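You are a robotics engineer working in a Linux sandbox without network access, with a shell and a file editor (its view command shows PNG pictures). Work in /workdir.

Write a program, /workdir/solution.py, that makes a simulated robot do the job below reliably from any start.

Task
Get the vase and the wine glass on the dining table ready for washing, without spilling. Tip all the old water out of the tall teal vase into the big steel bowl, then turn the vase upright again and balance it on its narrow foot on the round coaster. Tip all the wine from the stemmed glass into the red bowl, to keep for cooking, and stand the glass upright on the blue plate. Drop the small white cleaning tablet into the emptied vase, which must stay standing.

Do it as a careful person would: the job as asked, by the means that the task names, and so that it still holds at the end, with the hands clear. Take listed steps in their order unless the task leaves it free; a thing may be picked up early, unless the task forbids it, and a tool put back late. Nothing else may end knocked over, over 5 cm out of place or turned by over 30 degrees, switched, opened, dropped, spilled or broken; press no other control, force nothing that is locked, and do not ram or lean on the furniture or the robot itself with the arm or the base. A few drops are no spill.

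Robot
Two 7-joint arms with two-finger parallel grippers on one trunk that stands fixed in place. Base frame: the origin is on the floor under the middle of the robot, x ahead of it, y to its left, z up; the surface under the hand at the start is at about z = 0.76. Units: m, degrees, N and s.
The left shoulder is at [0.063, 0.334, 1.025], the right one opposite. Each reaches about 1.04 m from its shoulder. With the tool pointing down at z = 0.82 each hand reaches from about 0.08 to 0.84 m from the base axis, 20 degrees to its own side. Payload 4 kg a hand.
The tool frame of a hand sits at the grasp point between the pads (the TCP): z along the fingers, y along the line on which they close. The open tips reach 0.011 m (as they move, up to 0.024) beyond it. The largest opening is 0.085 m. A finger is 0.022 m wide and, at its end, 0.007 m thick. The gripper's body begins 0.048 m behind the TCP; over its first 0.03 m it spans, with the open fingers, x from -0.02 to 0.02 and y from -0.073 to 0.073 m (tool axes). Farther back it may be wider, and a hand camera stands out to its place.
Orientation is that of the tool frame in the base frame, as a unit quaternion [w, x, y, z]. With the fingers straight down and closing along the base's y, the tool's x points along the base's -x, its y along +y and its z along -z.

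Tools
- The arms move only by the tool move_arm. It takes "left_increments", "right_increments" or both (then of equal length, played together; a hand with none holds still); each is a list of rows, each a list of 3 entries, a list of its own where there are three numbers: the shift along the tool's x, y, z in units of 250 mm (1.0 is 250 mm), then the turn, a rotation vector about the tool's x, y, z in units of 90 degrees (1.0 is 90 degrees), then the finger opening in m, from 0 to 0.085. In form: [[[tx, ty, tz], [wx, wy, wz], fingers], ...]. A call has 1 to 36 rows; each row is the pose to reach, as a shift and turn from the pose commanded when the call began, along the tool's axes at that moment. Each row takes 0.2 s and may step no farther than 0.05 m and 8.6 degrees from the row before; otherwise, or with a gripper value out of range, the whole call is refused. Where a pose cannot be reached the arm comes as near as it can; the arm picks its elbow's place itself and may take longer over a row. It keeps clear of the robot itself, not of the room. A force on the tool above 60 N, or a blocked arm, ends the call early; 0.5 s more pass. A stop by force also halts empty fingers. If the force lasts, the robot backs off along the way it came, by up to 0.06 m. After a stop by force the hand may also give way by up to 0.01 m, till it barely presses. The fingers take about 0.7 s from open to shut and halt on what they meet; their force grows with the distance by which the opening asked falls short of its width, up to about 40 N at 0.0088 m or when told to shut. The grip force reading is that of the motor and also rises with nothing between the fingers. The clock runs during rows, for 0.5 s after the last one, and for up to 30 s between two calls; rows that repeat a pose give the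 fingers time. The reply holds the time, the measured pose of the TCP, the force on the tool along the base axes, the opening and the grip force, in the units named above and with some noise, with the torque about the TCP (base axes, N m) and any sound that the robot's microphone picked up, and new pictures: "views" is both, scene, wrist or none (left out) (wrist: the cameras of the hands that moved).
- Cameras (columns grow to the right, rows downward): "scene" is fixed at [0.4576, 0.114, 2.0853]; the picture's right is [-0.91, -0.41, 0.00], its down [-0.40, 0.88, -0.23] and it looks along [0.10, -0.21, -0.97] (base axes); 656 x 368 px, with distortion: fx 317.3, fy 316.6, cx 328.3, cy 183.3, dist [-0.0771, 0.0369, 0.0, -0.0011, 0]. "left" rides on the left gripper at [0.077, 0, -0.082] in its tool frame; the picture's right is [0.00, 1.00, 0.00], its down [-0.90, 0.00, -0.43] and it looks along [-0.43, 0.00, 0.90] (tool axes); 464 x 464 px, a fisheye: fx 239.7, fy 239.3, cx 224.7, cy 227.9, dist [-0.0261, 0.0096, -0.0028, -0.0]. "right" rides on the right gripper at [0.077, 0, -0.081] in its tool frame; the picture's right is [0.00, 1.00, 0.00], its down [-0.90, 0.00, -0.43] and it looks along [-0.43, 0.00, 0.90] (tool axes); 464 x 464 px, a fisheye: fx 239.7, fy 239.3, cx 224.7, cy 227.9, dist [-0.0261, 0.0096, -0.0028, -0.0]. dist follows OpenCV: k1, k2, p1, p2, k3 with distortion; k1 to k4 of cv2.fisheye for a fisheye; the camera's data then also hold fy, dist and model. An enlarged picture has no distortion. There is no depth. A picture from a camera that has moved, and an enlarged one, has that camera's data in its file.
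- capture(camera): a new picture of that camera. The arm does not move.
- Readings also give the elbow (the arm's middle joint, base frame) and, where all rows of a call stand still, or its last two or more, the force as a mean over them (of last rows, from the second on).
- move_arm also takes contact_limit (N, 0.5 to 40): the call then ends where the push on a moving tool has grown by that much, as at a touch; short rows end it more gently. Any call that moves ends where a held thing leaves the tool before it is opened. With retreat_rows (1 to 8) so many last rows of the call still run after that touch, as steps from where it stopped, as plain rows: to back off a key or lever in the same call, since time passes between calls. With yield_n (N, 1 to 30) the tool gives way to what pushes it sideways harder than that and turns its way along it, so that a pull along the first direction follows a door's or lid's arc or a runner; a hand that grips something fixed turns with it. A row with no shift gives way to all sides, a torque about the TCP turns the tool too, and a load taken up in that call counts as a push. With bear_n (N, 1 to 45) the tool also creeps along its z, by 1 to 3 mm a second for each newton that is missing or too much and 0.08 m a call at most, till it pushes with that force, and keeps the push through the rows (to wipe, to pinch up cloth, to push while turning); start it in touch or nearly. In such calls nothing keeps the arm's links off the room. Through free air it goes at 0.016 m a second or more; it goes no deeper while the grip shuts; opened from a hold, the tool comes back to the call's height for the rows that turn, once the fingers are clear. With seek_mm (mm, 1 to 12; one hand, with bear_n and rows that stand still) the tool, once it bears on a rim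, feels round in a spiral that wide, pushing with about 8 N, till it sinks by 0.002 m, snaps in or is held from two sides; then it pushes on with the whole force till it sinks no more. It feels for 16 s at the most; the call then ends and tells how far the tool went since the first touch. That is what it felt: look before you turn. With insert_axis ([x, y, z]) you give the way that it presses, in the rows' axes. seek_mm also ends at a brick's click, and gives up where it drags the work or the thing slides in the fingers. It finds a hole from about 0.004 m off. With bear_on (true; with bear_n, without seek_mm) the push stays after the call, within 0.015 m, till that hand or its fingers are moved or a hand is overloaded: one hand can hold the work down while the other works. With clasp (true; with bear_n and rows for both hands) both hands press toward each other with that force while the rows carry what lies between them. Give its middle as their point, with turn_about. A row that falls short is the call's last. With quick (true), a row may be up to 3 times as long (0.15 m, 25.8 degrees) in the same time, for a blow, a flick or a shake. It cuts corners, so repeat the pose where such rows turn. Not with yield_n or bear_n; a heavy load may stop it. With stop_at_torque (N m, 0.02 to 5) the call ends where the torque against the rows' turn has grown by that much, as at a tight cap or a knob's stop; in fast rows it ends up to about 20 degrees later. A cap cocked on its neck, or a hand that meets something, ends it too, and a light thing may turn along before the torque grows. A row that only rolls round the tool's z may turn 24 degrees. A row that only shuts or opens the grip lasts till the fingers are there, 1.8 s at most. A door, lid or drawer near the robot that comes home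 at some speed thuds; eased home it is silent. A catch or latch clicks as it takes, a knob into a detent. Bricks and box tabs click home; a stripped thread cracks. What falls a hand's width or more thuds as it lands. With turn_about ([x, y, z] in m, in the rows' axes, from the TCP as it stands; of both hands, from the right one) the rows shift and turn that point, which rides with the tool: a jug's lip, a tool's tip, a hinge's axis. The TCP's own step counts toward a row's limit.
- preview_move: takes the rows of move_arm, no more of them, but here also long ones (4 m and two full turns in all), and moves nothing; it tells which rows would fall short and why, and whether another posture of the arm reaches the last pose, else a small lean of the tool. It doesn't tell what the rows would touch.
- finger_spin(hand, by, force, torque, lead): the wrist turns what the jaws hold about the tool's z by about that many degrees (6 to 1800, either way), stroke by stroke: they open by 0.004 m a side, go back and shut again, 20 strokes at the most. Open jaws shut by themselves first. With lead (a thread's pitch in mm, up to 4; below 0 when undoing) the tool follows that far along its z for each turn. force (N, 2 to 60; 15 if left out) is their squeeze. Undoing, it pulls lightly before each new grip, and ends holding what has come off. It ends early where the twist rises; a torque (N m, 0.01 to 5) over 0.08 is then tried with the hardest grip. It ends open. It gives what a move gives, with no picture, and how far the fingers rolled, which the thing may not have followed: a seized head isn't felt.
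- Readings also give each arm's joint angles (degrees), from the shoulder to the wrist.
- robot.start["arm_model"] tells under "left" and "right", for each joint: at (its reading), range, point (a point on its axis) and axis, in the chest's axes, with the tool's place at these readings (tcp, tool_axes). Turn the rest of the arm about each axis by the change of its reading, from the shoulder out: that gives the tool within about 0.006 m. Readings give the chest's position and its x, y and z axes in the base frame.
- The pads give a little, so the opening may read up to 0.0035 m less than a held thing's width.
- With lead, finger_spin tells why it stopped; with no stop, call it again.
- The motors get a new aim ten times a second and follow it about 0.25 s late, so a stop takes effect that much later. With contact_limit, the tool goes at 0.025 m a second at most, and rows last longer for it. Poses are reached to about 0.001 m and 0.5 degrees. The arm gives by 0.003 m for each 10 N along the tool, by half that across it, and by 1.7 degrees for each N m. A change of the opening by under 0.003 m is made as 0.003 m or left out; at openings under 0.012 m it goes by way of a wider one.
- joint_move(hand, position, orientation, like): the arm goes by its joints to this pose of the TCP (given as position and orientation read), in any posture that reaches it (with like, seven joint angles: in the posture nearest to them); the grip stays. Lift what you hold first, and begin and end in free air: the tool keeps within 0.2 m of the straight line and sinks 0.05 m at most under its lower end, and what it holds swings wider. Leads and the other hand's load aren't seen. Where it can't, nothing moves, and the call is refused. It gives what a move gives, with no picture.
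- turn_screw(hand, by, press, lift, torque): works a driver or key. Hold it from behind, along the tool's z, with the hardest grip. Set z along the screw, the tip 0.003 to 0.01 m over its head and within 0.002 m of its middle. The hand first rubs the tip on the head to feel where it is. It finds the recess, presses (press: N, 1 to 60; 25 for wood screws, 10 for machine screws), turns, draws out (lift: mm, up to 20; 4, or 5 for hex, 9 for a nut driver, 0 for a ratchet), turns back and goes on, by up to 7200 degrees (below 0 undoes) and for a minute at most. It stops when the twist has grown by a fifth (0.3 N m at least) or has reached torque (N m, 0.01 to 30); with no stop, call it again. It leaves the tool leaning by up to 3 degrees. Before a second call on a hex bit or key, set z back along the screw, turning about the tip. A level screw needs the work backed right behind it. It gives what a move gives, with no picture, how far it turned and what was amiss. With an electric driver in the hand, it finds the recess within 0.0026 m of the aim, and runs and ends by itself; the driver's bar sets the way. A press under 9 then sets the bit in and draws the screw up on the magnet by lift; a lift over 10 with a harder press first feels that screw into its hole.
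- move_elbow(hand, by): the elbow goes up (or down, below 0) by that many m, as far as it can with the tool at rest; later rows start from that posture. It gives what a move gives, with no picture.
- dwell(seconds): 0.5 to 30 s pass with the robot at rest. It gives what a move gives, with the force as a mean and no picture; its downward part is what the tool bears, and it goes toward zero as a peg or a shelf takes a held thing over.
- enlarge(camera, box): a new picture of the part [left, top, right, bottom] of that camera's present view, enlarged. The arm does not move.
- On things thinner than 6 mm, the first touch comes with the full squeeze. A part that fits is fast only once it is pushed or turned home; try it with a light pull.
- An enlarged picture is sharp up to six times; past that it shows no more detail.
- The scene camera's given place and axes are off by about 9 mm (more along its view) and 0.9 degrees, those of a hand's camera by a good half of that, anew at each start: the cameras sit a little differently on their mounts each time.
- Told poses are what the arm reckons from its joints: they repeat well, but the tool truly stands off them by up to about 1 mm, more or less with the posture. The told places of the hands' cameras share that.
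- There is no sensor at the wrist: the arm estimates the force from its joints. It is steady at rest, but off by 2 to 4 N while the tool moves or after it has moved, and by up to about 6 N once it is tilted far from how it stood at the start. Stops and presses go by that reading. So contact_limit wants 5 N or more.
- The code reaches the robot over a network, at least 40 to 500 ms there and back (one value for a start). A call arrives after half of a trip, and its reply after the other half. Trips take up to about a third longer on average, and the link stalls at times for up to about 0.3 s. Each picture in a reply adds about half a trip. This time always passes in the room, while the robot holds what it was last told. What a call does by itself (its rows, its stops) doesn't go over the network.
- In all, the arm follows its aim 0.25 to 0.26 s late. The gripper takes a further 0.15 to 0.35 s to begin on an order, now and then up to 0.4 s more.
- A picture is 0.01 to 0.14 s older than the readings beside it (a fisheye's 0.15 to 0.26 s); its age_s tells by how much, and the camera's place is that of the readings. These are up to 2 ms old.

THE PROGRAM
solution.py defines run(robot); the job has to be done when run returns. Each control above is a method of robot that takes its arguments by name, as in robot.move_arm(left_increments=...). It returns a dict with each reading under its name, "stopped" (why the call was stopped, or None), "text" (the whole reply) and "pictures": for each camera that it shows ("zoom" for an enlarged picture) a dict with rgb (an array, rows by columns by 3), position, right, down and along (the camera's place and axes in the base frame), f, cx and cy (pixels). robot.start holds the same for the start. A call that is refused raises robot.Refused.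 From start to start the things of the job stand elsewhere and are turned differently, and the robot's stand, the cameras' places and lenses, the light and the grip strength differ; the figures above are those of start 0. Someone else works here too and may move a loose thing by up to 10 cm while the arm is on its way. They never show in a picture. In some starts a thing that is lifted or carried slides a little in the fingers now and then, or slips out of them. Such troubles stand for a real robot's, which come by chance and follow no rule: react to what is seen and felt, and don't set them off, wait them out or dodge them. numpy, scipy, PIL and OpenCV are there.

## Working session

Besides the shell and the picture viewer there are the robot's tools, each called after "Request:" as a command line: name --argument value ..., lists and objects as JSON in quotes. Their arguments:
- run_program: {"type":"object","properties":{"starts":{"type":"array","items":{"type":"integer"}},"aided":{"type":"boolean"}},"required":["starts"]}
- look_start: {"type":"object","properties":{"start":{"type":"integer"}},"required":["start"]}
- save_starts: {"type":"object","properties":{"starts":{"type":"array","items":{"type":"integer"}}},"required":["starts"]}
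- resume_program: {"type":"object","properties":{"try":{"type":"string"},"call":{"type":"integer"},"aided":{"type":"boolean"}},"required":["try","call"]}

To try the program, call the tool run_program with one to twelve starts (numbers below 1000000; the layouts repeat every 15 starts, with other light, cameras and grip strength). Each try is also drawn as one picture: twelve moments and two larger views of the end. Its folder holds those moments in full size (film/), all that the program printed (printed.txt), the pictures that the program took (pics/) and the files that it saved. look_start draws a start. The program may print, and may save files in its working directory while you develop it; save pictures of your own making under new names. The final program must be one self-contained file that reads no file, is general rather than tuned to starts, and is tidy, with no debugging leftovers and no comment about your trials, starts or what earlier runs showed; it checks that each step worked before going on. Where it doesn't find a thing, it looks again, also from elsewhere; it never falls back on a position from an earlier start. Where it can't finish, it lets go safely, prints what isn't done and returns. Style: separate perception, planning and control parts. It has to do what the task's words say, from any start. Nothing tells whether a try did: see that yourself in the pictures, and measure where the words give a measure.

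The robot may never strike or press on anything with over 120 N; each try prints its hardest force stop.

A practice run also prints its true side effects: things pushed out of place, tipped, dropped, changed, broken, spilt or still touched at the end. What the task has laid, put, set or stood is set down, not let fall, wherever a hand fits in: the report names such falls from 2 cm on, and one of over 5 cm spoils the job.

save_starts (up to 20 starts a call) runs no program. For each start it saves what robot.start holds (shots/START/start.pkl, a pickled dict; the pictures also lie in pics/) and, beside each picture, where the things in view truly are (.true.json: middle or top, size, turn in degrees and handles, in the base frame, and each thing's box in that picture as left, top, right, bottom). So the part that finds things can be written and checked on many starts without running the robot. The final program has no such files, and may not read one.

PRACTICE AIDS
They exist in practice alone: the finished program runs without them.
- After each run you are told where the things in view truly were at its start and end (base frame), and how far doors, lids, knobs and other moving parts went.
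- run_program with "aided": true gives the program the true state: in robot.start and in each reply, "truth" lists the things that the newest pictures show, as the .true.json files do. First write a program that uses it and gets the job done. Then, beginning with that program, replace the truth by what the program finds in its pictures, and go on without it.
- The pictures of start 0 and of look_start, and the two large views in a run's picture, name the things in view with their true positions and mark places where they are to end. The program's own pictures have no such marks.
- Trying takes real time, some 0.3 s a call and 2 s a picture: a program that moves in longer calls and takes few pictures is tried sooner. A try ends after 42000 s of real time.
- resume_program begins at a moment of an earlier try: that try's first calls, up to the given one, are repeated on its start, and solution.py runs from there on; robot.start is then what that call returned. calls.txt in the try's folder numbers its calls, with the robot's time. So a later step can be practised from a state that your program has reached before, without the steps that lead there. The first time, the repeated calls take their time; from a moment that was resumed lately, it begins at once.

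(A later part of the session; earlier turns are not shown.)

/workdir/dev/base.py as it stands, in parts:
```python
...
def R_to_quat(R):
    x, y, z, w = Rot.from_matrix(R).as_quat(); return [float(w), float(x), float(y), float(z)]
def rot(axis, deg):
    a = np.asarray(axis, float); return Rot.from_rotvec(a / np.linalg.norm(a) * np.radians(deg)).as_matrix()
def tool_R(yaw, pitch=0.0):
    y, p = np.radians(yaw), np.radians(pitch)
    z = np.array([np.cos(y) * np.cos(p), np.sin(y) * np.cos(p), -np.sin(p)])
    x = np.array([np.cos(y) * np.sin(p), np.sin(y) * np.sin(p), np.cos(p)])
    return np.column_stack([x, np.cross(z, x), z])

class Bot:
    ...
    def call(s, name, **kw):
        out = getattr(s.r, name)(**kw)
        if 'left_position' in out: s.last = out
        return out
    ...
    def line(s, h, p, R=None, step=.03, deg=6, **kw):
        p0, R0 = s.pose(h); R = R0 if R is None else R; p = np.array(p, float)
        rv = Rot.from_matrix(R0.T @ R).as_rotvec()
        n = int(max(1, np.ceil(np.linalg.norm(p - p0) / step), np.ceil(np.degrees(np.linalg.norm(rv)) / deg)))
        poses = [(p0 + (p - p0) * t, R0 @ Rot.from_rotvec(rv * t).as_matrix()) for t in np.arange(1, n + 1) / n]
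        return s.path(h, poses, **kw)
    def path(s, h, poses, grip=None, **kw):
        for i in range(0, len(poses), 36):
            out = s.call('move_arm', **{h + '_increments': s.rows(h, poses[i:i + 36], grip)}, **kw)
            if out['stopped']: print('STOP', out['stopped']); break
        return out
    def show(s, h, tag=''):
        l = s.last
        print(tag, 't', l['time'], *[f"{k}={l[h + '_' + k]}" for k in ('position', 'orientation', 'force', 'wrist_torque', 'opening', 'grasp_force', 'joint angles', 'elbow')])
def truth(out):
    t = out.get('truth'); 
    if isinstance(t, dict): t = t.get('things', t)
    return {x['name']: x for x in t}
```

View /tmp/a.png

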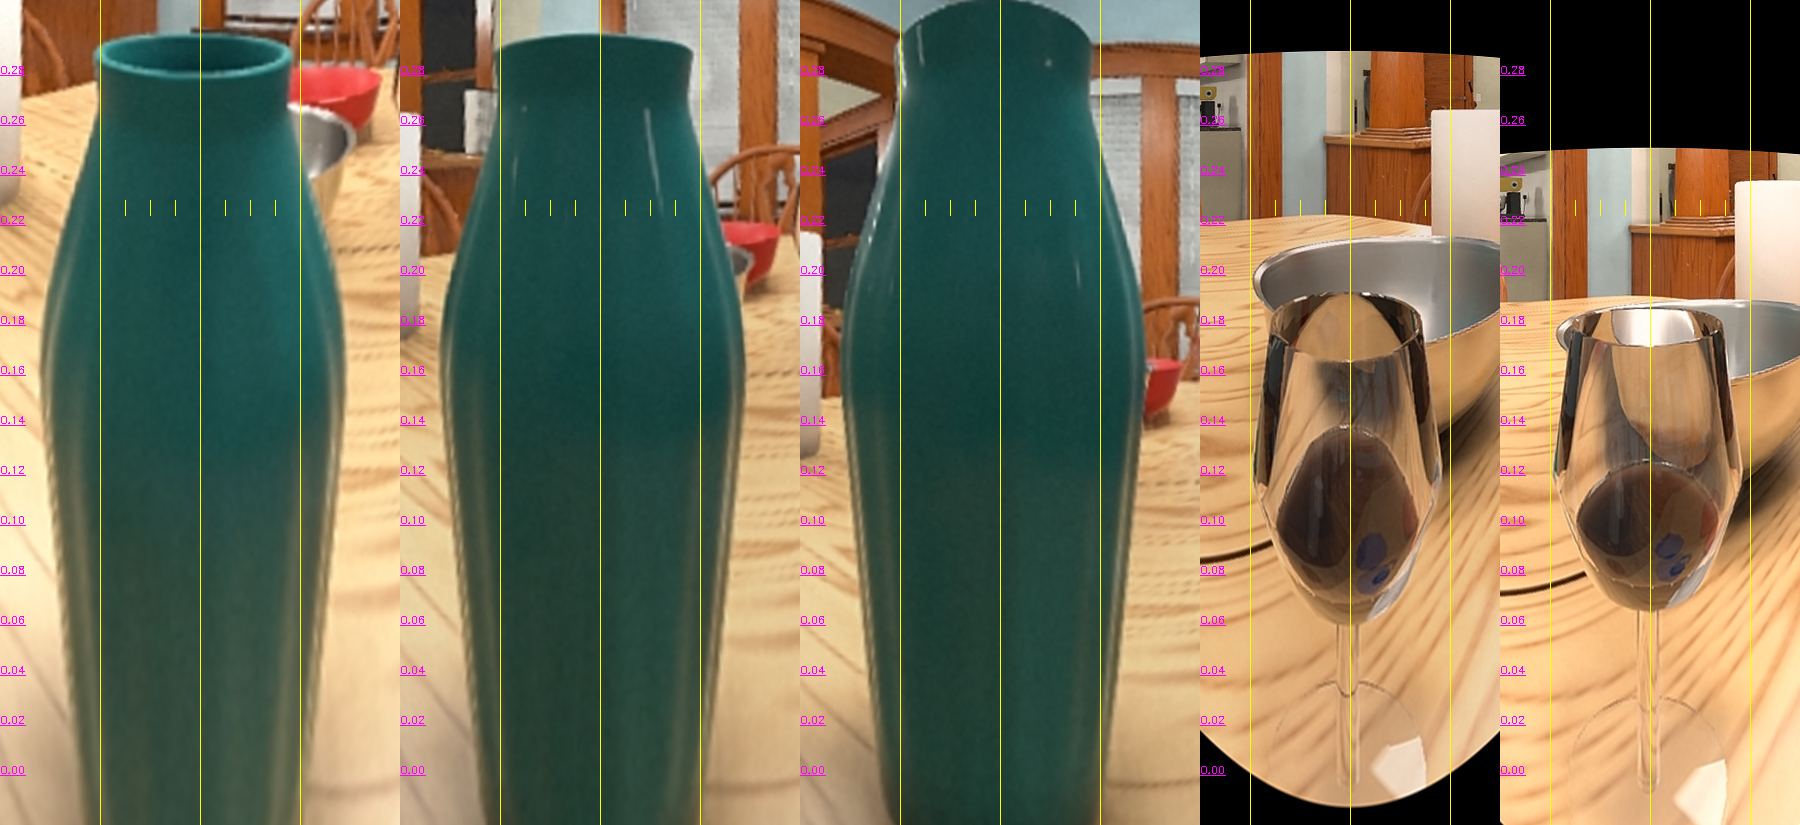

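```bash
cd /workdir && cat > dev/kin.py <<'EOF'
import numpy as np
from scipy.spatial.transform import Rotation as Rot
class Kin:
    def __init__(s, start, h):
        m = start['arm_model'][h]; c = np.array(start['chest position']); A = np.array(start['chest axes']).T
        s.q0 = np.radians(m['at']); s.lim = np.radians(m['range'])
        s.pt = np.array(m['point']) @ A.T + c; s.ax = np.array(m['axis']) @ A.T; s.ax /= np.linalg.norm(s.ax, axis=1)[:, None]
        s.tcp = A @ m['tcp'] + c; s.R0 = Rot.from_matrix(A @ np.array(m['tool_axes']).T).as_matrix()
        s.K = np.array([np.cross(np.eye(3), a) for a in s.ax]); s.K2 = s.K @ s.K
    def fk(s, q):
        q = np.asarray(q); d = q - s.q0; sh = q.shape[:-1]
        R = np.broadcast_to(np.eye(3), sh + (3, 3)); t = np.zeros(sh + (3,)); pts = []; axs = []
        for i in range(7):
            p = R @ s.pt[i] + t; pts.append(p); axs.append(R @ s.ax[i])
            R = R @ (np.eye(3) + np.sin(d[..., i, None, None]) * s.K[i] + (1 - np.cos(d[..., i, None, None])) * s.K2[i])
            t = p - R @ s.pt[i]
        return R @ s.tcp + t, R @ s.R0, np.stack(pts, -2), np.stack(axs, -2)
    def jac(s, q):
        p, R, pts, axs = s.fk(q)
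        return p, R, np.swapaxes(np.concatenate([np.cross(axs, p[..., None, :] - pts), axs], -1), -1, -2)
    def ik(s, q, p, R, it=10, w=1.0):
        for _ in range(it):
            pc, Rc, J = s.jac(q)
            e = np.r_[p - pc, Rot.from_matrix(R @ Rc.T).as_rotvec()]
            dq = J.T @ np.linalg.solve(J @ J.T + 1e-4 * np.eye(6), e)
            q = np.clip(q + dq * min(1, .4 / (abs(dq).max() + 1e-9)), s.lim[:, 0], s.lim[:, 1])
        return q, np.linalg.norm(e)
EOF
cat > /tmp/k.py <<'EOF'
import sys; sys.path.insert(0,'/workdir/dev')
from base import *; from kin import *
st=pickle.load(open('/workdir/shots/10/start.pkl','rb'))
k=Kin(st,'left')
np.set_printoptions(precision=3,suppress=True,linewidth=150)
q=np.radians([-40.3, 29.8, 4.4, 86.8, 94.2, -103.5, -62.7]); p,R,pts,_=k.fk(q); print(p,R_to_quat(R)); print(pts)
for z in np.linspace(1.25,0.8706,30):
    q,e=k.ik(q,np.array([p[0],p[1],z]),R,3)
print(np.degrees(q),'vs [-39.7, 69.8, 5.3, 92.7, 99.4, -98.2, -16.5]')
# start 10 sequence
def seq(q,poses):
    for p,R in poses:
        p0,R0,_,_=k.fk(q); rv=Rot.from_matrix(R0.T@R).as_rotvec()
        for t in np.linspace(0,1,20)[1:]: q,e=k.ik(q,p0+(p-p0)*t,R0@Rot.from_rotvec(rv*t).as_matrix(),3)
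        print(p,np.degrees(q),round(e,4))
    return q
v=np.array([.649,.267,1.035]); B=np.array([.805,-.063,1.0]); C=np.array([.416,-.062,1.042])
for side in (1,-1):
    R=tool_R(-40); Rp=tool_R(-40)
    q=np.radians([-40.3, 29.8, 4.4, 86.8, 94.2, -103.5, -62.7])
    seq(q,[(v-R[:,2]*.12+[0,0,.15],R),(v-R[:,2]*.12,R),(v,R),(v+[0,0,.17],R),(B+[0,0,.2],Rp),(B,Rp@rot([0,0,1],side*80)),(B,Rp@rot([0,0,1],side*135)),(B+[0,0,.2],Rp),(C+[0,0,.15],tool_R(-70)),(C,tool_R(-70))])
    print()
EOF
python3 /tmp/k.py
```

```text
[0.575 0.397 1.25 ] [0.3531608440276019, 0.6117068540032625, -0.35220508876919077, 0.61403885744815]
[[0.06  0.33  0.896]
 [0.057 0.334 1.025]
 [0.132 0.407 1.207]
 [0.217 0.469 1.39 ]
 [0.352 0.597 1.296]
 [0.419 0.664 1.249]
 [0.503 0.52  1.249]]
[-39.911  69.946   4.998  92.442  99.502 -98.046 -16.529] vs [-39.7, 69.8, 5.3, 92.7, 99.4, -98.2, -16.5]
[0.557 0.344 1.185] [-35.57   18.227   4.99  121.321  81.58  -84.88  -40.266] 0.0
[0.557 0.344 1.035] [-36.187  40.758   4.579 128.029  79.241 -90.861 -11.65 ] 0.0
[0.649 0.267 1.035] [-22.554  42.529  -1.689 120.19   62.639 -80.824 -14.756] 0.0
[0.649 0.267 1.205] [-22.896  20.514  -2.03  112.357  69.763 -68.709 -43.108] 0.0
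[ 0.805 -0.063  1.2  ] [ 15.944  39.906  -8.504  78.77   34.926 -31.482 -25.069] 0.0
[ 0.805 -0.063  1.   ] [ 34.404  59.191  23.955  86.238  19.708 -61.213  48.804] 0.0
[ 0.805 -0.063  1.   ] [ 45.104  64.93   44.655  86.735  14.822 -65.557  87.86 ] 0.0
[ 0.805 -0.063  1.2  ] [ 17.366  39.716  -5.97   78.84   35.368 -32.189 -26.989] 0.0
[ 0.416 -0.062  1.192] [  9.128  10.995 -14.485 131.013  54.514 -63.052 -28.473] 0.0
[ 0.416 -0.062  1.042] [ 12.887  38.998 -11.857 139.67   47.724 -83.204   3.569] 0.0

[0.557 0.344 1.185] [-35.57   18.227   4.99  121.321  81.58  -84.88  -40.266] 0.0
[0.557 0.344 1.035] [-36.187  40.758   4.579 128.029  79.241 -90.861 -11.65 ] 0.0
[0.649 0.267 1.035] [-22.554  42.529  -1.689 120.19   62.639 -80.824 -14.756] 0.0
[0.649 0.267 1.205] [-22.896  20.514  -2.03  112.357  69.763 -68.709 -43.108] 0.0
[ 0.805 -0.063  1.2  ] [ 15.944  39.906  -8.504  78.77   34.926 -31.482 -25.069] 0.0
[ 0.805 -0.063  1.   ] [  2.251  63.446 -33.905  84.704  25.665 -45.787 -66.862] 0.0
[ 0.805 -0.063  1.   ] [ -7.093  73.032 -56.053  84.293  22.91  -38.781 -98.335] 0.0
[ 0.805 -0.063  1.2  ] [ 16.304  39.854  -7.862  78.788  35.043 -31.661 -25.561] 0.0
[ 0.416 -0.062  1.192] [  7.126  11.171 -16.802 130.951  54.436 -62.614 -28.117] 0.0
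[ 0.416 -0.062  1.042] [ 11.454  39.266 -13.791 139.618  47.598 -82.285   4.424] 0.0
```

```bash
cd /workdir && cat > dev/e2.py <<'EOF'
def run(robot):
    b = Bot(robot); h = 'left'
    T = truth(robot.start)
    v = np.array(T['tall vase']['centre']); B = np.array(T['steel mixing bowl']['centre']); C = np.array(T['coaster']['centre'])
    log = []
    def sh(tag):
        b.show(h, tag); log.append((tag, {k: x for k, x in b.last.items() if k not in ('pictures',)}))
        t = truth(b.last) if b.last.get('truth') else {}
        if 'tall vase' in t: print('     ', t['tall vase'])
    # right hand watches the steel bowl
    o = b.call('joint_move', hand='right', position=[0.62, -0.36, 1.1], orientation=R_to_quat(tool_R(50, 5)), like=[0,20,0,110,90,-70,0]); b.show('right')
    R = tool_R(-40); g = np.array([v[0], v[1], 1.034]) + R[:, 2] * 0.002
    o = b.call('joint_move', hand=h, position=(g - R[:, 2] * .12 + [0, 0, .15]).tolist(), orientation=R_to_quat(R), like=[-35,18,5,121,81,-85,-40]); sh('above')
    b.line(h, g - R[:, 2] * .12, R); sh('pre')
    b.line(h, g - R[:, 2] * .06, R, views='wrist'); sh('pre2')
    b.line(h, g, R, step=.01, views='wrist'); sh('at')
    b.path(h, [(g, R)] * 5, grip=0.0, views='wrist'); sh('grip')
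    b.line(h, g + [0, 0, .02], R, step=.004); b.call('dwell', seconds=1); sh('lift')
    b.line(h, g + [0, 0, .17], R, step=.015, views='wrist'); sh('lift2')
    Rp = tool_R(-40); side = 1
    u = Rp[:, 1] * side
    def pose(th, hgt):
        Rt = Rp @ rot([0, 0, 1], side * th)
        lip = np.array([B[0], B[1], hgt]) - u * 0.03
        return lip - Rt @ np.array([0.016, side * 0.039, 0]), Rt
    H = lambda th: np.interp(th, [0, 45, 70, 90, 140], [1.22, 1.10, 1.0, 0.95, 0.94])
    b.line(h, *pose(0, H(0)), step=.015); sh('over')
    b.path(h, [pose(t, H(t)) for t in np.arange(3, 61, 3)], views='both'); sh('60')
    for a in range(60, 135, 10):
        b.path(h, [pose(t, H(t)) for t in np.arange(a + 1, a + 10.1, 1)] + [pose(a + 10, H(a + 10))] * 3); sh(str(a + 10))
        print('     sound:', [l for l in b.last['text'].split('\n') if not l.startswith(('left_', 'right_', 'chest', 'time'))])
        robot.capture(camera='right')
    robot.capture(camera='left')
    b.path(h, [pose(t, H(t)) for t in np.arange(136, -1, -4)], views='wrist'); b.call('dwell', seconds=1); sh('back')
    Rc = tool_R(-70); c = np.array([C[0], C[1], 1.034 + 0.007]) + Rc[:, 2] * .002
    b.line(h, c + [0, 0, .15], Rc, step=.02); sh('overc')
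    b.line(h, c + [0, 0, .015], Rc, step=.02, views='both'); b.call('dwell', seconds=1); sh('nearc')
    o = b.line(h, c - [0, 0, .01], Rc, step=.002, contact_limit=6, views='both'); sh('down'); print(o['text'])
    b.call('dwell', seconds=1); sh('dwell')
    p, Rn = b.pose(h)
    b.path(h, [(p, Rn)] * 4, grip=0.085, views='both'); sh('open')
    b.line(h, p - Rc[:, 2] * .1, Rn, step=.01, views='both'); sh('out')
    pickle.dump(log, open('log.pkl', 'wb'))
EOF
cat dev/base.py dev/e2.py > solution.py
```

```text
(no output)
```

Request:
run_program --starts '[10]' --aided true

```text
start 10: the program ran to its end; ended at 118 s after 37 calls; force stops 0; side effects: tall vase tipped; spilled 56 ml or g; tall vase was dropped, not set down; something was spilt; picture: runs/003_start10/film.png
truly, at the start (base frame, m): tall vase middle [0.649, 0.267, 0.905], turned 19.0 degrees; steel mixing bowl middle [0.805, -0.063, 0.822], turned 92.0 degrees; coaster middle [0.416, -0.062, 0.763], turned -146.0 degrees; wine glass middle [0.625, -0.216, 0.855], turned -177.0 degrees; popcorn bowl middle [0.826, -0.413, 0.806], turned 94.0 degrees; waffle plate middle [0.517, -0.423, 0.773], turned 123.0 degrees; dishwasher tablet middle [0.465, 0.221, 0.768], turned -119.0 degrees
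truly, at the end (base frame, m): tall vase middle [1.049, 0.253, 0.816], turned -25.0 degrees; steel mixing bowl middle [0.78, -0.086, 0.822], turned 96.0 degrees; coaster middle [0.416, -0.062, 0.763], turned -146.0 degrees; wine glass middle [0.625, -0.216, 0.855], turned -177.0 degrees; popcorn bowl middle [0.826, -0.413, 0.806], turned 94.0 degrees; waffle plate middle [0.517, -0.423, 0.773], turned 123.0 degrees; dishwasher tablet middle [0.465, 0.221, 0.768], turned -119.0 degrees
, 0.122, 0.29], 'yaw': -25.0, 'tilt': 86, 'foot_top_z': [0.729, 0.903]}
down t 106.8 position=[0.4168, -0.0642, 1.0306] orientation=[0.407, 0.578, -0.408, 0.577] force=[-2.5, 1.0, -1.7] wrist_torque=[-0.44, 0.29, 0.34] opening=0.0 grasp_force=29.0 joint angles=[10.0, 41.8, -15.9, 139.1, 47.9, -81.8, 6.8] elbow=[0.336, 0.2871, 1.34]
      {'name': 'tall vase', 'centre': [1.049, 0.253, 0.816], 'size': [0.119, 0.122, 0.29], 'yaw': -25.0, 'tilt': 86, 'foot_top_z': [0.729, 0.903]}
time: 106.8
left_position: [0.4168, -0.0642, 1.0306]
left_orientation: [0.407, 0.578, -0.408, 0.577]
left_force: [-2.5, 1.0, -1.7]
left_wrist_torque: [-0.44, 0.29, 0.34]
left_opening: 0.0
left_grasp_force: 29.0
left_joint angles: [10.0, 41.8, -15.9, 139.1, 47.9, -81.8, 6.8]
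left_elbow: [0.336, 0.2871, 1.34]
right_position: [0.6196, -0.36, 1.0998]
right_orientation: [-0.284, 0.669, 0.311, 0.612]
right_force: [1.3, -1.5, -1.3]
right_wrist_torque: [0.05, -0.85, 0.07]
right_opening: 0.0852
right_grasp_force: 0.0
right_joint angles: [-39.9, 35.8, -5.1, 103.9, 92.0, -81.0, -40.6]
right_elbow: [0.2448, -0.4919, 1.3658]
left joints allow a turn about the tool's z of: [200.0, -320.0]
chest position: [-0.0, 0.0, 1.0249]
chest axes: [[1.0, 0.0, 0.0], [0.0, 1.0, 0.0], [0.0, 0.0, 1.0]]
dwell t 109.0 position=[0.4172, -0.064, 1.031] orientation=[0.408, 0.578, -0.408, 0.578] force=[-2.6, 0.8, -1.9] wrist_torque=[-0.45, 0.31, 0.37] opening=0.0 grasp_force=28.9 joint angles=[10.0, 41.7, -15.9, 139.1, 47.9, -81.8, 6.8] elbow=[0.3351, 0.287, 1.3401]
      {'name': 'tall vase', 'centre': [1.049, 0.253, 0.816], 'size': [0.119, 0.122, 0.29], 'yaw': -25.0, 'tilt': 86, 'foot_top_z': [0.729, 0.903]}
open t 111.7 position=[0.4172, -0.064, 1.031] orientation=[0.407, 0.578, -0.407, 0.578] force=[-2.6, 0.8, -2.0] wrist_torque=[-0.47, 0.31, 0.36] opening=0.0848 grasp_force=0.0 joint angles=[10.0, 41.7, -15.9, 139.1, 47.9, -81.8, 6.8] elbow=[0.3351, 0.287, 1.3401]
      {'name': 'tall vase', 'centre': [1.049, 0.253, 0.816], 'size': [0.119, 0.122, 0.29], 'yaw': -25.0, 'tilt': 86, 'foot_top_z': [0.729, 0.903]}
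out t 117.2 position=[0.3944, 0.0019, 1.0312] orientation=[0.407, 0.578, -0.408, 0.577] force=[-1.9, -0.4, -1.7] wrist_torque=[-0.41, 0.19, 0.36] opening=0.0848 grasp_force=0.0 joint angles=[-36.8, 82.2, -81.2, 145.2, 16.8, -39.1, 71.9] elbow=[0.387, 0.5881, 1.0879]
      {'name': 'tall vase', 'centre': [1.049, 0.253, 0.816], 'size': [0.119, 0.122, 0.29], 'yaw': -25.0, 'tilt': 86, 'foot_top_z': [0.729, 0.903]}
```

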